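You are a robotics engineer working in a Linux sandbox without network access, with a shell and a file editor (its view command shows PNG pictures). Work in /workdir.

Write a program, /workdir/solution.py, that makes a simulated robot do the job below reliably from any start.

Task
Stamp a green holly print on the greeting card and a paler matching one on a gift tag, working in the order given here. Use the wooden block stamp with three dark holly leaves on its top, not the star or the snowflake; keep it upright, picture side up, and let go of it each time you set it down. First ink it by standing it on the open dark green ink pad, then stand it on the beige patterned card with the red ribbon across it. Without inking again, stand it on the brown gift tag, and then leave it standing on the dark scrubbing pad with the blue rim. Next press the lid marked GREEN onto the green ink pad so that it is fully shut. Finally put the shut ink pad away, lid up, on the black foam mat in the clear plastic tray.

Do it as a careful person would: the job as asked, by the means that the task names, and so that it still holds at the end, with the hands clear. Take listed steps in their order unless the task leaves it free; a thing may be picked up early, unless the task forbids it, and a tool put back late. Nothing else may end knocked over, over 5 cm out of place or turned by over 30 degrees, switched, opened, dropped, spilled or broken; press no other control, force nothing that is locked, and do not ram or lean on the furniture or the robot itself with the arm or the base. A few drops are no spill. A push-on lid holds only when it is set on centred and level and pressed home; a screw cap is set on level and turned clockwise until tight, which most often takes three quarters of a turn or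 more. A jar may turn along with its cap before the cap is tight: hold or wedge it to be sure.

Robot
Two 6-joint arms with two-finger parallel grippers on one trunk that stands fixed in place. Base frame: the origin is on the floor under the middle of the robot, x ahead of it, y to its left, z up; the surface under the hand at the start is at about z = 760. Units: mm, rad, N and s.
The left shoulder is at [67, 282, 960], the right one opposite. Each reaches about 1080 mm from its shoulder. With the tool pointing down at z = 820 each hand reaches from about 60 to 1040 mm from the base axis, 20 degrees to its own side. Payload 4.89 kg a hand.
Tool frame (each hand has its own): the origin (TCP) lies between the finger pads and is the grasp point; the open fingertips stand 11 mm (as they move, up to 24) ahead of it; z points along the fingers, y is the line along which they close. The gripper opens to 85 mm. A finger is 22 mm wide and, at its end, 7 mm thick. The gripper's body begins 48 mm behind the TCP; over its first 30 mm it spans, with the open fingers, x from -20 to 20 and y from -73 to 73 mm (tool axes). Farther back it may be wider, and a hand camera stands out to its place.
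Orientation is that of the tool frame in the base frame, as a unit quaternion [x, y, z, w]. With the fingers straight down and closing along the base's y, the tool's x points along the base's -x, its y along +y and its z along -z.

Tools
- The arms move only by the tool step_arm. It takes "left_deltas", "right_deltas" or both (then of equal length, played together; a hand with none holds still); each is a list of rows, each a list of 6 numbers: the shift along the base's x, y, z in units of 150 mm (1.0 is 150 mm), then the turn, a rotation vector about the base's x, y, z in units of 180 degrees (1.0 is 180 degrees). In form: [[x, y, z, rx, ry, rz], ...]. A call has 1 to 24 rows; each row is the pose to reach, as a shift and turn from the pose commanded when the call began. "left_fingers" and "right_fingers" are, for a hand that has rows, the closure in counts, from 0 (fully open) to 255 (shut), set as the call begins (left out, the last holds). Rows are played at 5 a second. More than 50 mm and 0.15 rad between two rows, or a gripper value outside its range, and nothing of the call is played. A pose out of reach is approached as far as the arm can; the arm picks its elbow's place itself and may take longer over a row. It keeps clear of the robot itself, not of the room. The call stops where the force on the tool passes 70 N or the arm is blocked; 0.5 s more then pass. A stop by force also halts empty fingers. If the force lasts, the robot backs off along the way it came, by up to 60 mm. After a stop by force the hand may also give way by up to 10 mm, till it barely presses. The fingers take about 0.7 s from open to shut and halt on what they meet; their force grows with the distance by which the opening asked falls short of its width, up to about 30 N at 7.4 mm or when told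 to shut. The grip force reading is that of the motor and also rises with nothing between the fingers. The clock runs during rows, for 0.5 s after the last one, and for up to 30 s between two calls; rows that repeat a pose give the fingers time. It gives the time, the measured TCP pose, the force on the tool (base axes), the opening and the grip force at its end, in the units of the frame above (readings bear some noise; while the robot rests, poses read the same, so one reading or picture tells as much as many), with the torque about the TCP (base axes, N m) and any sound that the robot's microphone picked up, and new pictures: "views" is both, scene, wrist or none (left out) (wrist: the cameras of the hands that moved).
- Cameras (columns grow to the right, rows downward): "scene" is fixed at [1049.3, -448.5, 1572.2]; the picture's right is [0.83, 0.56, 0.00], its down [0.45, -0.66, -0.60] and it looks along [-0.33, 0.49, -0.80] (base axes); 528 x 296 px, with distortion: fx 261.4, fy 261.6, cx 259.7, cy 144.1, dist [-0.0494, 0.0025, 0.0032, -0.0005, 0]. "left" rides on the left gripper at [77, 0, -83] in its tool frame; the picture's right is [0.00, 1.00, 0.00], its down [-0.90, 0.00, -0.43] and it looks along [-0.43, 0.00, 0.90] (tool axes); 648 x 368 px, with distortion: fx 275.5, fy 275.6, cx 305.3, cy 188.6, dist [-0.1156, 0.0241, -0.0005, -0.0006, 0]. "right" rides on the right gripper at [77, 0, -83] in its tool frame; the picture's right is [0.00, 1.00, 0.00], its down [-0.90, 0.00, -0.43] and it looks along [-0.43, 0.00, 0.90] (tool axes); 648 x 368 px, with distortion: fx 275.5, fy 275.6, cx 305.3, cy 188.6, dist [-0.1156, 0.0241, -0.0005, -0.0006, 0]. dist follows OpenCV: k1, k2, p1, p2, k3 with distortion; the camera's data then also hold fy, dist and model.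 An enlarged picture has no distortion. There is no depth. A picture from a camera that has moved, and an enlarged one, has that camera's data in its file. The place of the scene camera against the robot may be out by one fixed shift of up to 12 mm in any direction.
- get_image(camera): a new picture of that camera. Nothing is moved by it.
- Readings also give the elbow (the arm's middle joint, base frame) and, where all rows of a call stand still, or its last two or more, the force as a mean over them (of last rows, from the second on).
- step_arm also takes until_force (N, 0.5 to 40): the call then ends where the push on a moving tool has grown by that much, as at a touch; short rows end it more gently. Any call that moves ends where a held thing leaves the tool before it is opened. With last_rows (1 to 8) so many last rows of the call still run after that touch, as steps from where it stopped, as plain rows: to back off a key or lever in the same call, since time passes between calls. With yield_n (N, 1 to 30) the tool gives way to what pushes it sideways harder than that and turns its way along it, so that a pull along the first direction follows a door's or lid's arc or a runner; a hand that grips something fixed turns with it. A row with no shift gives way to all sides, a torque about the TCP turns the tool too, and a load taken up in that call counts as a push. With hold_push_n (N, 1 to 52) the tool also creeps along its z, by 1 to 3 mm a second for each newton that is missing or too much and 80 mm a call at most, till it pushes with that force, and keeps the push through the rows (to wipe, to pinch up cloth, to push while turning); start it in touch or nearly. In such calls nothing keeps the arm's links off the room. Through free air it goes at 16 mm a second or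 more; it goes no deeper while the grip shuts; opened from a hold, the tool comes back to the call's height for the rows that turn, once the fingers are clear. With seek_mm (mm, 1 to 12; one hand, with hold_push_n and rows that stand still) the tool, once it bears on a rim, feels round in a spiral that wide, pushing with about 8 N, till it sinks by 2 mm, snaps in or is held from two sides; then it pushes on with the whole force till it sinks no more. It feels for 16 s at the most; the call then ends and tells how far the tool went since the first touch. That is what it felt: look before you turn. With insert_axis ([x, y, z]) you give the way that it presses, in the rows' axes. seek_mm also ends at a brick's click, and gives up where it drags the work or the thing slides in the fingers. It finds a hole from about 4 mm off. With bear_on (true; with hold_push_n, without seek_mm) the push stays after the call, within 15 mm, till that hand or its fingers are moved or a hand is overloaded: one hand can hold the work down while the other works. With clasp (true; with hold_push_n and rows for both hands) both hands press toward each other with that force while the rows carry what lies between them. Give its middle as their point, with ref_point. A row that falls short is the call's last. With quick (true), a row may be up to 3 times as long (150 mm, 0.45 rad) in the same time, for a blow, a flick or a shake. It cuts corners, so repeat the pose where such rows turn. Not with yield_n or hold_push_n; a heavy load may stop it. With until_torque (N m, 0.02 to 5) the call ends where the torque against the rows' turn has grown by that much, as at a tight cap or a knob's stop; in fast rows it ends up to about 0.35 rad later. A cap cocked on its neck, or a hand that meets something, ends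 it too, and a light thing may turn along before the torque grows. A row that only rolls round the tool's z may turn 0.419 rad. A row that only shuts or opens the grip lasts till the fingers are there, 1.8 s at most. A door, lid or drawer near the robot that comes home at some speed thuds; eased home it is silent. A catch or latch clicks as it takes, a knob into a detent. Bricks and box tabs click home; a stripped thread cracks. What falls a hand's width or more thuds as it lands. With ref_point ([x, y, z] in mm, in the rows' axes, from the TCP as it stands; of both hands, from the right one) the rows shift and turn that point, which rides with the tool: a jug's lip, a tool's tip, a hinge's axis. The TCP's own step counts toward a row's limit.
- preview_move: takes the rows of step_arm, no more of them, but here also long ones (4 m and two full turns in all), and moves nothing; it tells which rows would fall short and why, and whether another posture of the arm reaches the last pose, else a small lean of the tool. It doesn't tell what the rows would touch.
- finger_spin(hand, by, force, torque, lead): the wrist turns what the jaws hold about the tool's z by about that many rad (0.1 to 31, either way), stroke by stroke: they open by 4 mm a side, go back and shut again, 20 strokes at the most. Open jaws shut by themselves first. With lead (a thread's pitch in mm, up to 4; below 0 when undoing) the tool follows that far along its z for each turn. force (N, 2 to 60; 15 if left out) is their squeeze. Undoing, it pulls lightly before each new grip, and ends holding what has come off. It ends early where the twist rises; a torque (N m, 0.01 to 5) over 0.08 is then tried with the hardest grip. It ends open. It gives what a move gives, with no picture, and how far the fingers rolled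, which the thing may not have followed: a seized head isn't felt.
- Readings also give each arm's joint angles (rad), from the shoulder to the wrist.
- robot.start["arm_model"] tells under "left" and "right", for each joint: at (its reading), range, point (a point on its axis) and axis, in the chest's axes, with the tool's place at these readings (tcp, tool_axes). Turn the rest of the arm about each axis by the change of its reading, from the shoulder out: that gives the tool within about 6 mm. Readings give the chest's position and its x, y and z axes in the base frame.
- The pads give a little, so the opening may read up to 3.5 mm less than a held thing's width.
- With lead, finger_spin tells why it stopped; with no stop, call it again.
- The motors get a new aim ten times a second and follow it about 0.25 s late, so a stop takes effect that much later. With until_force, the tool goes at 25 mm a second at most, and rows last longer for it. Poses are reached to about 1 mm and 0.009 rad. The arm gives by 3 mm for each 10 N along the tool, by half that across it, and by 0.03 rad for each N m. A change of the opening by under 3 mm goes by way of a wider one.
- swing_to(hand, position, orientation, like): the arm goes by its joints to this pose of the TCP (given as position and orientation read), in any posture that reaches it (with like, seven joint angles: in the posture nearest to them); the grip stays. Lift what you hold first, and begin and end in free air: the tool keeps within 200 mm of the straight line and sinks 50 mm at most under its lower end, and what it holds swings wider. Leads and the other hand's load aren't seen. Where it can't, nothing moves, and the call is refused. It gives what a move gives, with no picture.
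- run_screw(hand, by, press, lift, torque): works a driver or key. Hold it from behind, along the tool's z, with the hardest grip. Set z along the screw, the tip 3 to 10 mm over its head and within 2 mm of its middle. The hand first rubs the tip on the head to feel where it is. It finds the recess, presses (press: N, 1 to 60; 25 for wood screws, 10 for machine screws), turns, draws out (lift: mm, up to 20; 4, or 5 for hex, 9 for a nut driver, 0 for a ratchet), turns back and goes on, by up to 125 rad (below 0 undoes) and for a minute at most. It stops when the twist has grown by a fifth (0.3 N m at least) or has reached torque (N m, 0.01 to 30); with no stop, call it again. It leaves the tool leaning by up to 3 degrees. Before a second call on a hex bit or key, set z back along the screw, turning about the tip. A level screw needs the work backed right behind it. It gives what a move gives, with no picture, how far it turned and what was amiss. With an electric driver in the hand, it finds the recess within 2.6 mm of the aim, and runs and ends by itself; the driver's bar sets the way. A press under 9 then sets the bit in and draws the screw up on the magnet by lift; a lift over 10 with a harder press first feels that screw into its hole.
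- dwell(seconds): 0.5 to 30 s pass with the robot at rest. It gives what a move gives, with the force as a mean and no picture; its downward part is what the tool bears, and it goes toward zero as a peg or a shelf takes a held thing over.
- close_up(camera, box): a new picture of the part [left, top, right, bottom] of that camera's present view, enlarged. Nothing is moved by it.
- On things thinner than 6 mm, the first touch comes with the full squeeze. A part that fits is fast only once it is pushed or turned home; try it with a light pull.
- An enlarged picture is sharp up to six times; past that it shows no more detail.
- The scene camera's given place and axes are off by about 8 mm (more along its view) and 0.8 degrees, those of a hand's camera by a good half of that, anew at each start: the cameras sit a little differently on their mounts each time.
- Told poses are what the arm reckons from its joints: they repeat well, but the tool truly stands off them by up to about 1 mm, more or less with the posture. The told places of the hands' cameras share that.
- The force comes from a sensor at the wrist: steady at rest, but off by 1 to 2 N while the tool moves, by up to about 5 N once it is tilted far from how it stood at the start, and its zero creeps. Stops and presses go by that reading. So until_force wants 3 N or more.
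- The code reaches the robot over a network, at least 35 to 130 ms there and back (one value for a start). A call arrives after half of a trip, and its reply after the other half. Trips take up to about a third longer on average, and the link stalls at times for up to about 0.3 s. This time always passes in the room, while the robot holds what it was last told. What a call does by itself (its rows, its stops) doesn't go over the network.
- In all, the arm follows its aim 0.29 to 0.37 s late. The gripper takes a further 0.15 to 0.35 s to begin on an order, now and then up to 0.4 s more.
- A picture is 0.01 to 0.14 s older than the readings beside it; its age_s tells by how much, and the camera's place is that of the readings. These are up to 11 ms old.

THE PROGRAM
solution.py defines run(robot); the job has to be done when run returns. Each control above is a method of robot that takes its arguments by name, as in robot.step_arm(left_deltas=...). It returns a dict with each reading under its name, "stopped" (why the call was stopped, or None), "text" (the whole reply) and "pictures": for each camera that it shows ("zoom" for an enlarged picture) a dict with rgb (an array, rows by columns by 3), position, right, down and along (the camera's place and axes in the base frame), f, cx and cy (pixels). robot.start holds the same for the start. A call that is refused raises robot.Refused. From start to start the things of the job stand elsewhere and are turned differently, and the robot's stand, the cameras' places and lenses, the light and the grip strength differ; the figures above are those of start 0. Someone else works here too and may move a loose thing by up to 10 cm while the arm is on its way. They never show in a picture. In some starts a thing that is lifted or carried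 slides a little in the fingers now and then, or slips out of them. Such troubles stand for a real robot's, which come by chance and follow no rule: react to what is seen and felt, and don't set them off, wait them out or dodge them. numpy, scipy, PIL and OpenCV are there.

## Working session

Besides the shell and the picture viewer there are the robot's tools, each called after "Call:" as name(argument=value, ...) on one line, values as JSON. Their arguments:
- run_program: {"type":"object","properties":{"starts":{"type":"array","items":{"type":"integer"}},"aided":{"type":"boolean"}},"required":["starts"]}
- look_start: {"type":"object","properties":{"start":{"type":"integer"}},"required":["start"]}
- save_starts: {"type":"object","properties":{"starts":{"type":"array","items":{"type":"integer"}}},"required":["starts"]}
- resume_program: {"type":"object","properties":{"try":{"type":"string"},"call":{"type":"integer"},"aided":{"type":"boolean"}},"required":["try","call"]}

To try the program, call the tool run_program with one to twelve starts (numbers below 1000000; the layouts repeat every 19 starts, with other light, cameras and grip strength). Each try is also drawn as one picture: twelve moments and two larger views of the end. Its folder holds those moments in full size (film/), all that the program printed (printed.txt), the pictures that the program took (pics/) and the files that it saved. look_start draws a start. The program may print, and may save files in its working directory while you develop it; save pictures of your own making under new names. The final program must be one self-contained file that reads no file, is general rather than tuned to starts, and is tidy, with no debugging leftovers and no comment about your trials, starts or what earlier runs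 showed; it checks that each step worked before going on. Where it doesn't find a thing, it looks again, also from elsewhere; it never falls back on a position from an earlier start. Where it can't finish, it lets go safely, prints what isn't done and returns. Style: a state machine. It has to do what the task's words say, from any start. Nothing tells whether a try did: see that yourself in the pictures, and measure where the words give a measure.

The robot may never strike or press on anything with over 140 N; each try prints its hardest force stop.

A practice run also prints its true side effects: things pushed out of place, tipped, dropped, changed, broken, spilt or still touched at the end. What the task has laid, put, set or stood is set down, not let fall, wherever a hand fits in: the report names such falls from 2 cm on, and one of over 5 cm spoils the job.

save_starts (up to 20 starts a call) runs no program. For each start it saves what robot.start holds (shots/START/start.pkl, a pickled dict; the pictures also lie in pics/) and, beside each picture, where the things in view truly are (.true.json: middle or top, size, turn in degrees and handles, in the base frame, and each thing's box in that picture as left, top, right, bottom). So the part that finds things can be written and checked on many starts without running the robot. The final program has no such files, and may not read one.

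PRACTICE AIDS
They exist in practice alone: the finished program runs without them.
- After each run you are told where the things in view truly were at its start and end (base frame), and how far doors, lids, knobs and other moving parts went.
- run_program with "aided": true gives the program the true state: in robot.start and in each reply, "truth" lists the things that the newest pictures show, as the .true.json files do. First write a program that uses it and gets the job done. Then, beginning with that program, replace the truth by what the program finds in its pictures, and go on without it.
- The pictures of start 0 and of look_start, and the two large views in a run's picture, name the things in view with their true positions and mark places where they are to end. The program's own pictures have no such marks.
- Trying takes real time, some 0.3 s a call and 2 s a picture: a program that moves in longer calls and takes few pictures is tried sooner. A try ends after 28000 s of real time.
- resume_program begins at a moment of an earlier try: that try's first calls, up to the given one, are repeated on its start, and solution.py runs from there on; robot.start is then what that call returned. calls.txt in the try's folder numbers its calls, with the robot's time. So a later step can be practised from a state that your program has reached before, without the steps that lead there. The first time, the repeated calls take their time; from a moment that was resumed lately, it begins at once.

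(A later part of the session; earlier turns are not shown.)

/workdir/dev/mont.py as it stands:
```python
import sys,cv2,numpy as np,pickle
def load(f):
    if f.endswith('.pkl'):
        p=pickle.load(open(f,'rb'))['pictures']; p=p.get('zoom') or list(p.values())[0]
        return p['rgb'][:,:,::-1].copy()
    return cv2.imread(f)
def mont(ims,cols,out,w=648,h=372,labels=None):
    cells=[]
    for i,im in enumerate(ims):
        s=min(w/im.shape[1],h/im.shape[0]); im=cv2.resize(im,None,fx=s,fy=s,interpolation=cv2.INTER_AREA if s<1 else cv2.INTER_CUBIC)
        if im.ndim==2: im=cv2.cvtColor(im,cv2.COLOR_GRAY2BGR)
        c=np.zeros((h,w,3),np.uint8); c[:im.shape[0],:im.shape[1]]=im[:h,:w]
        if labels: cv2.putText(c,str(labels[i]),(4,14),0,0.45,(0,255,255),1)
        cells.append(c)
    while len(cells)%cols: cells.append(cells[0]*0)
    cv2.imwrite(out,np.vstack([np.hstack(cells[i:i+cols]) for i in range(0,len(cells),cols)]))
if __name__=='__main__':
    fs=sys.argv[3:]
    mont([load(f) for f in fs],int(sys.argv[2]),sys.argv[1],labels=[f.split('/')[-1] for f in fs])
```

```bash
cd /workdir; sed -n 800,1300p dev/main.py
```

```text
        hand = self.hand
        lean, beyond = (tilt_of(hand.aim), 70) if hand.load else (0, 15)
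        view = tool_pose(*pose[:2, 3], height, hand.bearing(pose) + turn, lean) @ level(-beyond, aside, 0, 0)
        hand.travel(hand.drawn_in(view))

    def find(self, model):
        """Finds a thing: over its last place, then from either side, then from all over the table."""
        if model.name in self.known:
            for height, aside in ((TRAVEL_Z + 10, 0), (TRAVEL_Z + 80, 150), (TRAVEL_Z + 80, -150)):
                self.overlook(self.known[model.name], height, aside=aside)
                if self.spot(model):
                    return self.look_closer(model) if aside else None
        for x, y, z, yaw, lean in LOOKOUTS[self.hand.side]:
            self.hand.travel(tool_pose(x, y, z, yaw, tilt_of(self.hand.aim) if self.hand.load else lean))
            if self.spot(model, everywhere=True):
                return self.look_closer(model)
        raise Setback(f"the {model.name} is not to be seen")

    def look_closer(self, model):
        self.overlook(self.known[model.name], TRAVEL_Z + 10)
        self.spot(model)

    def near_sightings(self, model):
        """Close-ups of a thing from three sides."""
        sightings, pose = [], self.known[model.name]
        for height, turn in ((TRAVEL_Z, -50), (TRAVEL_Z + 30, 0), (TRAVEL_Z, 50)):
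            self.overlook(pose, height, turn)
            wide = self.hand.look()
            if seen := wide.detect(model, pose[:3, 3], 110):
                sightings.append(self.hand.look((wide, solid(model, seen.pose, 8))).fit(model, seen.pose))
        return [seen for seen in sightings if seen.quality > 0.52]

    def clutter(self, view, points, free):
        """How much stands in the way at each point; flat things that are known don't count."""
        clutter = view.clutter(points, free)
        for name in (CARD.name, TAG.name):
            if name in self.known:
                clutter[within(self.known[name], np.add(self.models[name].half, 3), points)] = 0
        return clutter

    def azimuths(self, view, model, pose, square):
        """The turns at which the hand can hold a thing there, the one with the most room first."""
        bearing = self.hand.bearing(pose)
        turns = [bearing] if square is None else yaw_of(pose) + np.arange(0, 360, square)

        def cost(yaw):
            crowding = 0
            if pose[2, 3] - model.height < TABLE + 10:
                points = grid(22, 80, 2)
                across = abs(points[..., 1]) - model.half[1]
                weights = np.where(across < 24, abs(points[..., 0]) < 14, 0.25) * (across > 2)
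                floor = apply(level(*pose[:2, 3], TABLE + 8, yaw), points)
                crowding = (self.clutter(view, floor, (TABLETOP, WHITE)) * weights).sum() / weights.sum()
            DBG('  azimuth', wrap(yaw), crowding, lvl=3)
            return crowding + abs(wrap(yaw - bearing)) / 1500

        return sorted((yaw for yaw in turns if abs(wrap(yaw - bearing)) < 112), key=cost)

    def free_place(self, model):
        """A bare piece of table near a thing that both hands reach, with room for the thing and the fingers."""
        hand = self.hand
        points = grid(180, 200, 3) + (540, 60, TABLE)
        maps = []
        for lookout in LOOKOUTS[hand.side][1::-1]:
            hand.travel(tool_pose(*lookout))
            self.views[None] = hand.look()
            maps.append(self.views[None].clutter(points))
        bare = (np.min(maps, axis=0) == 0) & (np.max(maps, axis=0) < 1)
        for other, pose in self.others(model):
            bare &= ~within(pose, other.half, points)
        bare = cv2.morphologyEx(bare.astype(np.uint8), cv2.MORPH_CLOSE, np.ones((2, 2), np.uint8))
        room = 3 * cv2.distanceTransform(np.pad(bare, 1), cv2.DIST_L2, 5)[1:-1, 1:-1]
        score = np.minimum(room, 80) - 0.03 * np.linalg.norm(points - self.known[model.name][:3, 3], axis=2)
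        best = np.unravel_index(score.argmax(), score.shape)
        DBG('  free', points[best], room[best])
        if room[best] < 62:
            raise Setback(f"there is no room on the table for the {model.name}")
        return level(*points[best], 0)

    def destination(self):
        """Where the thing is to stand, by the last sighting of its target."""
        target = self.known[self.chore.target.name] if self.chore.target else self.place
        if self.chore is SHUT:
            return target @ level(*LID_OFFSETS[self.rim_touches % len(LID_OFFSETS)], SHUT_PAD.height - PAD.height, 0)
        return target @ level(*self.chore.spot, self.chore.thing.height, 0)

    def arrived(self, pose):
        """Whether a thing at this pose stands on the target of the present chore."""
        target = self.known[self.chore.target.name] if self.chore.target else self.place
        height = pose[2, 3] - self.destination()[2, 3]
        return within(target, self.chore.leeway, pose[:3, 3]) and abs(height) < 5 and tilt_of(pose) < 4

    def in_haste(self):
        """Ink dries, so the stamp goes from the card to the tag without a new look round."""
        return self.chore is PRINT_TAG and not self.setbacks[PRINT_TAG.text]

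    # ------------------------------------------------------------ states

    def begin(self):
        """Starts the next chore, with the other hand out of the way."""
        if not self.chores:
            return self.finish
        if self.in_haste():
            return self.pick
        if self.chore is PUT_AWAY:
            self.hand = self.hands["right"]
        if self.hand.side in self.surveyed:
            return self.prepare
        for side, hand in self.hands.items():
            if hand is not self.hand:
                hand.travel(tool_pose(*PARKED[side]))
        return self.survey

    def survey(self):
        """Looks over the table, and learns from that how the camera sits on the hand."""
        hand = self.hand
        wanted = [LID, SCRUBBER, PAD, CARD, STAMP, TAG] if hand.side == "left" else [SHUT_PAD, MAT, CARD, TAG]
        hand.mount, hand.table_colour = np.zeros(6), np.zeros(3)
        hand.grip(85)
        views = []
        for lookout in LOOKOUTS[hand.side]:
            hand.travel(tool_pose(*lookout))
            views.append(hand.look())
        samples = [view.sample(grid(250, 300, 8) + (620, 0, TABLE)) for view in views]
        hand.table_colour = np.median(np.vstack([colours[seen] for colours, seen in samples]), axis=0)
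        sightings = {model.name: [] for model in wanted}
        for view in views:
            view.colours -= hand.table_colour
            middle = view.camera[:2, 3] + 300 * view.camera[:2, 2]
            for model in wanted:
                seen = view.detect(model, np.r_[middle, TABLE + model.height], 330, shown=0.85)
                sightings[model.name] += [seen] if seen else []
        for model in wanted:
            if best := best_of(sightings[model.name]):
                self.remember(model, best.view.at_height(best.pose, TABLE + model.height))
            if model.name in self.known:
                near = self.near_sightings(model)
                sightings[model.name] += near
                if len(near) > 1:
                    break
        groups = [(model, sightings[model.name]) for model in wanted if sightings[model.name]]
        if sum(len(found) for _, found in groups) < 5:
            raise Setback("too little of the job is to be seen")
        hand.mount, poses = calibrate(groups)
        for (model, found), pose in zip(groups, poses):
            self.remember(model, pose)
        DBG('mount', hand.mount, [(m.name[:5], len(f), round(float(best_of(f).quality), 2), TRUTH(m.name, p)) for (m, f), p in zip(groups, poses)])
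        self.surveyed.add(hand.side)
        return self.prepare

    def prepare(self):
        """Looks from above at the place and the thing of the chore."""
        chore = self.chore
        self.hand.grip(85)
        if chore is PRINT_CARD:
            self.find(TAG)
        if not chore.target:
            self.place = self.free_place(chore.thing)
        elif chore.thing.name not in self.dropped:
            self.find(chore.target)
        self.find(chore.thing)
        pose = self.known[chore.thing.name]
        self.views[chore.thing.name].hide([solid(chore.thing, pose, 1)])
        if chore is SHUT and tilt_of(pose) > 1:
            self.chores.insert(0, LAY_LID)
            return self.prepare
        if chore.force == TOUCH and chore.target and self.arrived(pose):
            return self.check
        return self.pick

    def pick(self):
        """Chooses a grip that reaches both the thing and its place, and takes the thing."""
        chore, hand = self.chore, self.hand
        model, pose = chore.thing, self.known[chore.thing.name]
        stay = model is STAMP and self.arrived(pose)
        goal = pose if stay else self.destination()
        place_yaws = self.azimuths(self.views[chore.target and chore.target.name], model, goal, chore.square)
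        if self.in_haste():
            pick_yaws = [yaw_of(hand.aim) + wrap(yaw_of(pose) - yaw_of(hand.aim), 90)]
        else:
            pick_yaws = self.azimuths(self.views[model.name], model, pose, 90 if model is STAMP else 180)
        lean, pick_yaw, self.place_yaw = self.choose_grip(pose, pick_yaws, goal, place_yaws)
        DBG(chore.text, 'lean', lean, 'yaws', wrap(pick_yaw), wrap(self.place_yaw))
        grip = level(0, 0, 0, pick_yaw - yaw_of(pose)) @ grip_pose(model, lean)
        if not self.in_haste():
            hand.grip(GRIPS[model.name].opening)
            hand.travel(pose @ raised(grip, model.height + 8))
            if not self.still_there(model):
                raise Setback(f"the {model.name} is no longer where it was")
            pose = self.known[model.name]
        if hand.move(pose @ raised(grip, model.height + 2), pose @ grip, step=5, until_force=6, rest=1)["stopped"]:
            if hand.pose[2, 3] > (pose @ grip)[2, 3] + 3:
                raise Setback(f"a finger met something on the way to the {model.name}")
        hand.take_hold(model, pose)
        self.unsure = tilt_of(pose) > 1
        return self.press if stay else self.carry

    def choose_grip(self, pose, pick_yaws, goal, place_yaws):
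        """The least lean, and the best turns, with which the arm reaches both ends of a carry."""
        model = self.chore.thing

        def reaches(end, yaw, lean, margin):
            top = max(end[2, 3] + 22, CARRY_FOOT + model.height)
            return self.hand.reaches(level(*end[:2, 3], top, yaw) @ grip_pose(model, lean), margin)

        leans = range(0, 37 if model is STAMP else 25, 6)
        for margin, pick_yaw, place_yaw, lean in itertools.product((12, 2), pick_yaws, place_yaws, leans):
            if reaches(goal, place_yaw, lean, margin) and reaches(pose, pick_yaw, lean, margin):
                return lean, pick_yaw, place_yaw
        raise Setback(f"the {model.name} or its place is out of reach")

    def carry(self):
        """Lifts the thing and takes it, low and level, to just over its place."""
        chore, hand = self.chore, self.hand
        self.listen()
        start = hand.aim
        lift = max(CARRY_FOOT - solid(chore.thing, start @ hand.hold)[:, 2].min(), 0)
        past_print = max(25 - 1.2 * tilt_of(start), 0) if self.unchecked else 0
        hand.move(raised(start, lift), raised(hand.ahead(past_print), lift), step=15, rest=1)
        hand.follow_slide()
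        if self.unchecked:
            self.check_print(raised(start, HOVER))
        for _ in range(3):
            self.goal = self.placed(self.destination())
            end = self.tool_for(raised(self.goal, CARRY_FOOT + chore.thing.height - self.goal[2, 3]))
            way = [end] if chore.thing is STAMP else detour(hand.aim, end, self.known[STAMP.name][:2, 3], 100)
            hand.go(*way, step=35, rest=2)
            hand.follow_slide()
            if not chore.target:
                return self.set_down
            self.see_target()
            if np.linalg.norm(self.destination()[:2, 3] - self.goal[:2, 3]) < 8:
                self.goal = self.placed(self.destination())
                return self.set_down
        raise Setback(f"the {chore.target.name} does not stay in its place")

    def see_target(self):
        """Sees the target past the held thing, from a little farther on if that hides too much of it."""
        hand, target = self.hand, self.chore.target
        if self.chore is SHUT:
            hand.go(hand.ahead(40), step=15, rest=2)
        if not self.still_there(target):
            self.find(target)

    def placed(self, pose):
        """A destination turned so that the hand comes to it at about the planned turn."""
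        hand, square = self.hand, self.chore.square
        yaw = self.place_yaw + (wrap(yaw_of(pose) - self.place_yaw, square) if square else 0)
        in_hand = round((yaw_of(hand.pose @ hand.hold) - yaw_of(hand.pose)) / 90) * 90
        return level(*pose[:3, 3], yaw + in_hand)

    def tool_for(self, pose):
        """The tool's pose that puts the held thing at a pose, as nearly level as the arm and the table allow."""
        hand = self.hand
        tool = pose @ inverse(hand.hold)
        for _ in range(12):
            if hand.reaches(tool, 1):
                break
            pose = pose @ twist(np.r_[0, 0, 0, -3 * hand.hold[1, :3]])
            tool = pose @ inverse(hand.hold)
        return tool

    def check_print(self, back):
        """Looks at the print from which the stamp has just been lifted; for a blank, it goes back and starts over."""
        chore, self.unchecked = self.unchecked, None
        hand, pose = self.hand, raised(self.known[STAMP.name], -STAMP.height)
        strength = hand.look((hand.look(), apply(pose, block(26, 26)))).print_strength(pose)
        DBG('  print', chore.text, 100 * strength)
        if strength < FAINTEST_PRINT and self.setbacks[chore.text] > 1:
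            self.faults.append(f"{chore.text}: no print shows")
        elif strength < FAINTEST_PRINT:
            hand.go(back, step=15)
            self.put_down()
            self.chores.insert(0, chore)
            raise Setback(f"no print shows on the {chore.target.name}", first=[INK] if chore is PRINT_CARD else [])

    def listen(self):
        if self.chore is PUT_AWAY and "pop" in self.hand.heard:
            raise Setback("the lid has come off the ink pad")

    def set_down(self):
        """Brings the thing to just over its place, and makes up for any slide in the fingers."""
        chore, hand = self.chore, self.hand
        guard = {} if chore.thing is STAMP else {"until_force": 5}
        for _ in range(3):
            tool = self.tool_for(raised(self.goal, HOVER))
            dip = solid(chore.thing, tool @ hand.hold)[:, 2].min() - (self.goal[2, 3] - chore.thing.height + HOVER)
            tool = raised(tool, -dip)
            if hand.move(raised(tool, max(hand.aim[2, 3] - tool[2, 3], 0)), tool, step=20, rest=1, **guard)["stopped"]:
                raise Setback(f"the {chore.thing.name} met something over its place")
            if not hand.follow_slide():
                break
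        return self.shut if chore is SHUT else self.press

    def press(self):
        """Presses the thing down as its chore asks, and lets go of it."""
        chore, hand = self.chore, self.hand
        top = self.destination()[2, 3]
        if chore.force == TOUCH or self.unsure or tilt_of(hand.pose @ hand.hold) > 1.2:
            hand.press(TOUCH, (hand.pose @ hand.hold)[2, 3] - top)
            if chore.force > TOUCH:
                self.regrip()
        for dab in range(DABS if chore is INK else int(chore.force > TOUCH)):
            if dab:
                self.regrip()
                hand.move(raised(hand.aim, HOVER), rest=1)
            hand.bear(chore.force, (hand.pose @ hand.hold)[2, 3] - top)
        pose = hand.pose @ hand.hold
        DBG('  pressed', chore.text, 'early', pose[2, 3] - top, 'tilt', tilt_of(pose))
        if chore is PUT_AWAY and pose[2, 3] < top - 4:
            hand.heard.add("pop")
        self.listen()
        if abs(pose[2, 3] - top) > 5:
            raise Setback(f"the {chore.thing.name} did not come down on its place")
        self.remember(chore.thing, level(*pose[:2, 3], top, yaw_of(pose)))
        self.let_go()
        return self.check

    def shut(self):
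        """Feels the lid into its seat and presses it home, with the fingertips if the grip does not do it."""
        hand = self.hand
        hand.heard.clear()
        hand.trim(hand.aim)
        hand.press(TOUCH, HOVER)
        pose = hand.pose @ hand.hold
        DBG('  touch early', pose[2, 3] - self.goal[2, 3], TRUTH(LID.name, pose))
        if pose[2, 3] > self.goal[2, 3] + 2.2:
            self.rim_touches += 1
            raise Setback("the lid came down on the rim of the ink pad")
        hand.press(SHUT.force)
        DBG('  snap', hand.heard, (hand.pose @ hand.hold)[2, 3] - self.goal[2, 3])
        pose = level(*pose[:2, 3], self.goal[2, 3], yaw_of(pose))
        self.remember(LID, pose)
        self.let_go()
        if hand.heard != {"snap"} and not self.press_from_above(pose):
            self.dropped.add(LID.name)
            raise Setback("the lid has not snapped on", first=[LAY_LID])
        self.remember(SHUT_PAD, pose)
        del self.known[LID.name], self.known[PAD.name]
        return self.check

    def press_from_above(self, pose):
        """Presses on the middle of the lid with the shut fingers; tells whether it went home."""
        hand = self.hand
        hand.heard.clear()
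        hand.go(raised(hand.aim, 20))
        hand.grip(0)
        hand.go(tool_pose(*pose[:2, 3], pose[2, 3] + fingertip(0) + HOVER, yaw_of(hand.aim)), rest=1)
        hand.press(30, HOVER)
        proud = hand.pose[2, 3] - fingertip(0) - pose[2, 3]
        DBG('  top press', hand.heard, proud)
        hand.go(raised(hand.aim, 20))
        hand.grip(GRIPS[LID.name].opening)
        return "snap" in hand.heard or proud < 0.6

    def regrip(self):
        """Lets go of the thing where it stands and takes it again."""
        self.hand.grip(GRIPS[self.hand.load.name].opening)
        self.hand.grip(0)

    def let_go(self):
        hand = self.hand
        model, hand.load = hand.load, None
        hand.grip(GRIPS[model.name].opening)
        hand.go(raised(hand.aim, model.height + 8), step=20, rest=1)

    def put_down(self):
        """Lowers the held thing onto whatever is under it, and lets go."""
        hand = self.hand
        hand.press(TOUCH, solid(hand.load, hand.pose @ hand.hold)[:, 2].min() - TABLE + 8)
        self.remember(hand.load, hand.pose @ hand.hold)
        self.let_go()

    def check(self):
        """Looks whether the thing stands where it should."""
        chore = self.chore
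        model = SHUT_PAD if chore is SHUT else chore.thing
        if not self.still_there(model):
            self.dropped.add(model.name)
            self.find(model)
        if chore is not SHUT and not self.arrived(self.known[model.name]):
            raise Setback(f"the {model.name} does not stand on its place")
        self.unchecked = chore if chore in (PRINT_CARD, PRINT_TAG) else None
        self.dropped.discard(model.name)
        self.chores.pop(0)
        return self.begin

    def recover(self):
        """Goes on with what is still held, or else backs off and starts the chore again."""
        chore, hand = self.chore, self.hand
        if hand.lost_at is not None:
            self.remember(chore.thing, level(*hand.lost_at[:2, 3], TABLE + chore.thing.height, 0))
            self.dropped.add(chore.thing.name)
            hand.lost_at = self.unchecked = None
        if chore is PUT_AWAY and "pop" in hand.heard:
            return self.reopen
        if hand.load:
            return self.carry
        self.back_off()
        return self.begin

    def reopen(self):
        """Takes note that the ink pad is open again, so that its lid is laid aside and pressed on anew."""
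        pad = self.known[SHUT_PAD.name]
        if self.hand.load:
            self.put_down()
        self.back_off()
        self.hand.heard.clear()
        self.remember(PAD, raised(pad, PAD.height - SHUT_PAD.height))
        self.remember(LID, self.known.pop(SHUT_PAD.name))
        self.dropped.add(LID.name)
        self.chores[:0] = [LAY_LID, SHUT]
        return self.begin

    def back_off(self):
        hand = self.hand
        hand.grip(np.clip(hand.opening + 6, GRIPS[self.chore.thing.name].opening, 85))
        hand.move(raised(hand.aim, 25), step=10)

    def give_up(self):
        """Sets down what is held where it is."""
        if self.hand.load:
            self.put_down()
        self.back_off()
        return self.finish

    def finish(self):
        for hand in self.hands.values():
            if hand.aim[2, 3] < TRAVEL_Z + 60:
                hand.move(raised(hand.aim, 30), step=10)
                hand.move(hand.drawn_in(raised(hand.aim, TRAVEL_Z + 80 - hand.aim[2, 3])))
        return None


def run(robot):
    Job(robot).run()
```

```bash
cd /workdir; cat dev/exp_sheet.py; cat dev/sum.py; cat dev/stats2.py; ls runs | tail -30; ls /tmp/stats.pkl
```

```text
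def run(robot):
    spy=_Spy(robot); h=Hand(spy,'left'); rng=np.random.default_rng(1)
    base=h.aim; out=[]
    def show(tag):
        spy.get_image(camera='left')
        s,c=_T['scrap card sheet'],_T['acetate card front']
        bad=s['foot_top_z'][1]>761 or c['tilt']>0 or abs(c['centre'][0]-895)+abs(c['centre'][1]+32)>35
        if bad: print('GLITCH',tag,s['centre'],s['foot_top_z'],c['centre'],c['yaw'],c['tilt'])
        return bad,c['centre'][:2]
    for k in range(130):
        d=(1,-1,2,-2,-1,1,-2,2)[k%8]*rng.uniform(.6,1.2)
        h.move(base@level(0,d,0,rng.uniform(-1,1)),rest=1)
        z=h.pose[2,3]
        r=robot.step_arm(**h.rows([h.aim]),left_fingers=141); h.read(r)
        if k<3: print('gentle',h.opening,r['left_grip_force'],h.push,h.pose[2,3]-z)
        h.move(raised(h.aim,7)); r=robot.step_arm(**h.rows([h.aim]),left_fingers=255); h.read(r)
        if k<3: print('full',h.opening,r['left_grip_force'],h.push)
        h.move(raised(base,6),rest=1)
        h.bear(9.5,6); h.grip(53)
        if k%5==4:
            bad,c=show(k); out.append('%d,%d'%tuple(c))
            if bad: break
    print(k,' '.join(out))
import sys,re,glob,os
for d in sorted(sum([glob.glob('/workdir/runs/%s*'%a) for a in sys.argv[1:]],[]),key=lambda d:(d.split('/')[-1][:3],int(d.split('start')[-1]))):
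    t=open(d+'/log.txt').read()
    F=lambda p:re.findall(p,t)
    print(os.path.basename(d),'bear',' '.join('%.0f'%float(x) for x in F(r'bear (\S+)')),'| print',[round(float(x)) if x!='inf' else x for x in F(r'print stamp.*? (\S+)\n')],
      '| touch',F(r'touch early (\S+ err .*?\])'),'snap',F(r"snap (\S+ \S+)"),F(r'top press (.*)'),'| lean',''.join('%s,'%x for x in F(r'lean (\d+) yaws')), 'room',F(r'free .*\] (\d+)'))
    low=[(c,k,n.strip()[:9],q) for c,k,n,q in F(r'(\d+)   (still|spot|hold) ([a-z ]+).*?q (\S+)') if float(q)<{'still':0.5,'spot':0.65,'hold':0.55}[k]]
    if low: print('    low',' '.join('%s:%s %s %s;'%x for x in low))
    big=[(c,k,n.strip()[:9],x,y,a) for c,k,n,x,y,a in F(r'(\d+)   (still|spot|hold) ([a-z ]+).*?err \[(\S+) (\S+)\] (\S+)') if max(abs(float(x)),abs(float(y)))>2.2 or abs(float(a))>2.5]
    if big: print('    err',' '.join('%s:%s %s %s %s %s;'%x for x in big))
    sl=[(c,v,l) for c,v,l in F(r'(\d+)   slide \[(.*?)\] like (\S+)') if float(l)<0.8 or max(abs(float(x)) for x in v.split())>1]
    if sl: print('    slides',sl)
    for x in F(r'(\d+ !! .*|\d+   not seen.*)'): print('   ',x)
import sys; sys.path.insert(0,'/workdir/dev')
from rp import *
R=pickle.load(open('/tmp/stats.pkl','rb'))
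P=lambda a:np.round(np.percentile(a,[1,5,50,95,99],axis=0),2)
for name,model in MODELS.items():
    S=[r for r in R if r['name']==name and r['shown'].min()>0.5]
    print(name,len(S),'supp',P([r['supp'] for r in S if not r['tray']])[:3])
    for i,(c,sg,_) in enumerate(model.areas):
        if sg<0: print('   area',i,'neg score',P([r['sc'][i] for r in S])[:3]); continue
        cast=[np.clip(np.subtract(model.areas[0][0].middle,np.median(r['cols'][0],axis=0)),(0,-.08,-.15),(1.1,.08,.15)) for r in S]
        raw=P([np.median(r['cols'][i],axis=0) for r in S]); comp=P([np.median(r['cols'][i],axis=0)+k for r,k in zip(S,cast)])
        print('   area',i,'score',P([r['sc'][i] for r in S])[:3],'raw',raw[[1,2,3]].T.tolist() if i==0 else '', 'comp' ,comp[[0,2,4]].T.tolist() if i else '')
014_start2
015_start19
015_start2
015_start5
016_start2
017_start2
018_start2
019_start2
020_start2
021_start19
021_start2
021_start5
022_start0
023_start2
024_start2
025_start19
025_start2
025_start8
025_start9
026_start10
026_start11
026_start39
026_start41
026_start42
026_start44
026_start45
027_start44
028_start44
029_start44
030_start44
/tmp/stats.pkl
```

```bash
cd /workdir; cat dev/stats.py; cat dev/diag.py; cat dev/rp.py; cat dev/prints.py
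```

```text
import sys; sys.path.insert(0,'/workdir/dev')
from diag import *
from multiprocessing import Pool
def job(run):
    L=looks(run); cal={}
    for m in L:
        if abs(m['mount']).max()>0: cal[m['side']]=(m['mount'],m['table_colour'])
    out=[]; off={}
    for m in L:
        if m['side'] not in cal: continue
        m['mount'],m['table_colour']=cal[m['side']]; v=view(m); T=m['truth']
        lidz=T.get('green ink pad lid',{}).get('centre',[0,0,0]); padc=T.get('green ink pad',{}).get('centre',[9,9,9])
        shut=np.linalg.norm(np.subtract(lidz,padc))<9
        for name,model in MODELS.items():
            t=T.get(TN[name])
            if not t or t['tilt']>1 or m['load']==name or (name in('green lid','ink pad') and shut) or (name=='shut ink pad' and not shut): continue
            if m['load'] and TN[m['load']]==TN[name]: continue
            st=T.get('holly stamp')
            if name!='holly stamp' and st and np.linalg.norm(np.subtract(st['centre'],t['centre'])[:2])<50 and st['centre'][2]<795: continue
            if name=='foam mat' and np.linalg.norm(np.subtract(padc,t['centre']))<30: continue
            p=level(*t['centre'],0)
            px=v.project(p[:3,3])
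            if not(-30<px[0]<680 and -30<px[1]<400) or np.linalg.norm(p[:3,3]-v.camera[:3,3])>2.4*(v.camera[2,3]-760): continue
            s=true_fit(v,model,m)
            if s.shown<0.1 or np.linalg.norm(s.pose[:2,3]-t['centre'][:2])>4: continue
            sc,sh,_=parts(v,model,s.pose)
            cols=[v.sample(apply(s.pose,pts)[None]) for _,_,pts in model.areas]
            out.append(dict(run=run,call=m['call'],side=m['side'],name=name,q=s.quality,supp=2*s.quality-sc.min(),sc=sc,shown=sh,cols=[c[k] for c,k in cols],dist=np.linalg.norm(p[:3,3]-v.camera[:3,3]),zoom='dist' not in m['picture'],tray=name=='shut ink pad' and t['centre'][2]>785,load=m['load']))
    return out
if __name__=='__main__':
    runs=[os.path.basename(d) for a in sys.argv[1:] for d in sorted(glob.glob('/workdir/runs/%s*'%a))]
    with Pool(2) as p: R=sum(p.map(job,runs,1),[])
    pickle.dump(R,open('/tmp/stats.pkl','wb')); print(len(R))
import sys; sys.path.insert(0,'/workdir/dev')
from rp import *
TN={'green lid':'green ink pad lid','shut ink pad':'green ink pad lid','holly stamp':'holly stamp','ink pad':'green ink pad','card':'acetate card front','gift tag':'kraft gift tag','scrubbing pad':'stamp scrubbing pad','foam mat':'black foam stamping mat'}
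def true_fit(v,model,m):
    t=m['truth'][TN[model.name]]; c=t['centre']; h={'shut ink pad':12,'foam mat':12}.get(model.name,model.height)
    z=c[2]+h/2 if model.name not in('card','gift tag') else TABLE+model.height
    ss=[v.fit(model,level(c[0],c[1],z,t['yaw']+k),SAME_HEIGHT) for k in (0,90,180,270)]
    return max(ss,key=lambda s:s.quality)
def parts(v,model,pose):
    match,shown=v.agreement(model,pose)
    cols=[]
    for c,sg,pts in model.areas:
        col,seen=v.sample(apply(pose,pts)[None])
        cols.append(np.round(np.median(col[seen],axis=0),2).tolist() if seen.any() else None)
    return np.round((match+.02)/(shown+.04),2),np.round(shown,2),cols
if __name__=='__main__':
    ims=[]
    for a in sys.argv[1:]:
        run,call,name=a.split(':'); model=[m for n,m in MODELS.items() if n.startswith(name)][0]
        m=at(looks(run),int(call)); v=view(m); s=true_fit(v,model,m); p=parts(v,model,s.pose)
        print(a,'q %.2f'%s.quality,'supp %.2f'%(2*s.quality-p[0].min()),p[0],p[1],str(p[2]).replace('000000','')[:0],[[round(x,2) for x in c] if c else None for c in p[2]])
        im=cv2.imread(m['file']); im[v.clear==0]//=2
        for corners,_ in model.edges: cv2.polylines(im,[cv2.convexHull(v.project(apply(s.pose,corners)).astype(np.int32))],True,(255,255,0),1)
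        im=cv2.resize(im,(432,245),interpolation=cv2.INTER_AREA); cv2.putText(im,a,(2,14),0,.5,(0,255,255)); ims.append(im)
    while len(ims)%3: ims.append(ims[0]*0)
    cv2.imwrite('/workdir/view/a.png',np.vstack([np.hstack(ims[i:i+3]) for i in range(0,len(ims),3)]))
"""offline replay helpers"""
import pickle, glob, os, sys, numpy as np, cv2
src=open('/workdir/dev/main.py').read()
G={'DBG':lambda *a,**k:None,'TRUTH':lambda *a:'','DBG_LOOK':lambda *a:None,'__name__':'m'}
exec(compile(src,'main.py','exec'),G)
globals().update({k:v for k,v in G.items() if not k.startswith('__')})
MODELS={m.name:m for m in (STAMP,LID,SHUT_PAD,PAD,CARD,TAG,SCRUBBER,MAT)}
def looks(run):
    d=glob.glob('/workdir/runs/%s*'%run)[0]
    out=[]
    with open(d+'/looks.pkl','rb') as f:
        while True:
            try: out.append(pickle.load(f))
            except EOFError: break
    files=sorted(glob.glob(d+'/pics/*.png'),key=lambda p:int(os.path.basename(p).split('_')[0]))
    files=files[len(files)-len(out):]
    for m,f in zip(out,files): m['file']=f
    return out
def view(m,hide=True):
    p=dict(m['picture']); p['rgb']=cv2.imread(m['file'])[...,::-1]
    v=View(p,m['mount'],m['table_colour'])
    if hide:
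        v.hide(apply(m['pose'],part) for part in finger_solids(m['opening']))
        if m['load']: v.hide([solid(MODELS[m['load']],m['pose']@m['hold'],2)])
    return v
def at(L,call): return [m for m in L if m['call']==call][0]
def draw(m,items,v=None):
    v=v or view(m); im=cv2.imread(m['file'])
    im[v.clear==0]//=2
    for model,pose in items:
        for c,sg,pts in model.areas:
            for p in v.project(apply(pose,pts)): cv2.circle(im,(int(p[0]),int(p[1])),1,(0,255,0) if sg>0 else (0,0,255),-1)
        for corners,_ in model.edges:
            cv2.polylines(im,[cv2.convexHull(v.project(apply(pose,corners)).astype(np.int32))],True,(255,255,0),1)
    return im
if __name__=='__main__':
    L=looks(sys.argv[1]); fs=[at(L,int(c))['file'] for c in sys.argv[3:]]
    os.system('python3 /workdir/dev/mont.py /workdir/view/a.png %s %s'%(sys.argv[2],' '.join(fs)))
import sys; sys.path.insert(0,'/workdir/dev')
from rp import *
import re
ims=[]
for d in sorted(sum([glob.glob('/workdir/runs/%s*'%a) for a in sys.argv[1:]],[])):
    L=looks(os.path.basename(d))
    for c in re.findall(r'(\d+)   print',open(d+'/log.txt').read()):
        im=cv2.resize(cv2.imread(at(L,int(c))['file']),None,fx=.5,fy=.5,interpolation=cv2.INTER_AREA)
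        im=cv2.resize(im,(324,184)); cv2.putText(im,d.split('start')[-1],(2,14),0,.5,(0,255,255)); ims.append(im)
while len(ims)%4: ims.append(ims[0]*0)
cv2.imwrite('/workdir/view/a.png',np.vstack([np.hstack(ims[i:i+4]) for i in range(0,len(ims),4)]))
```

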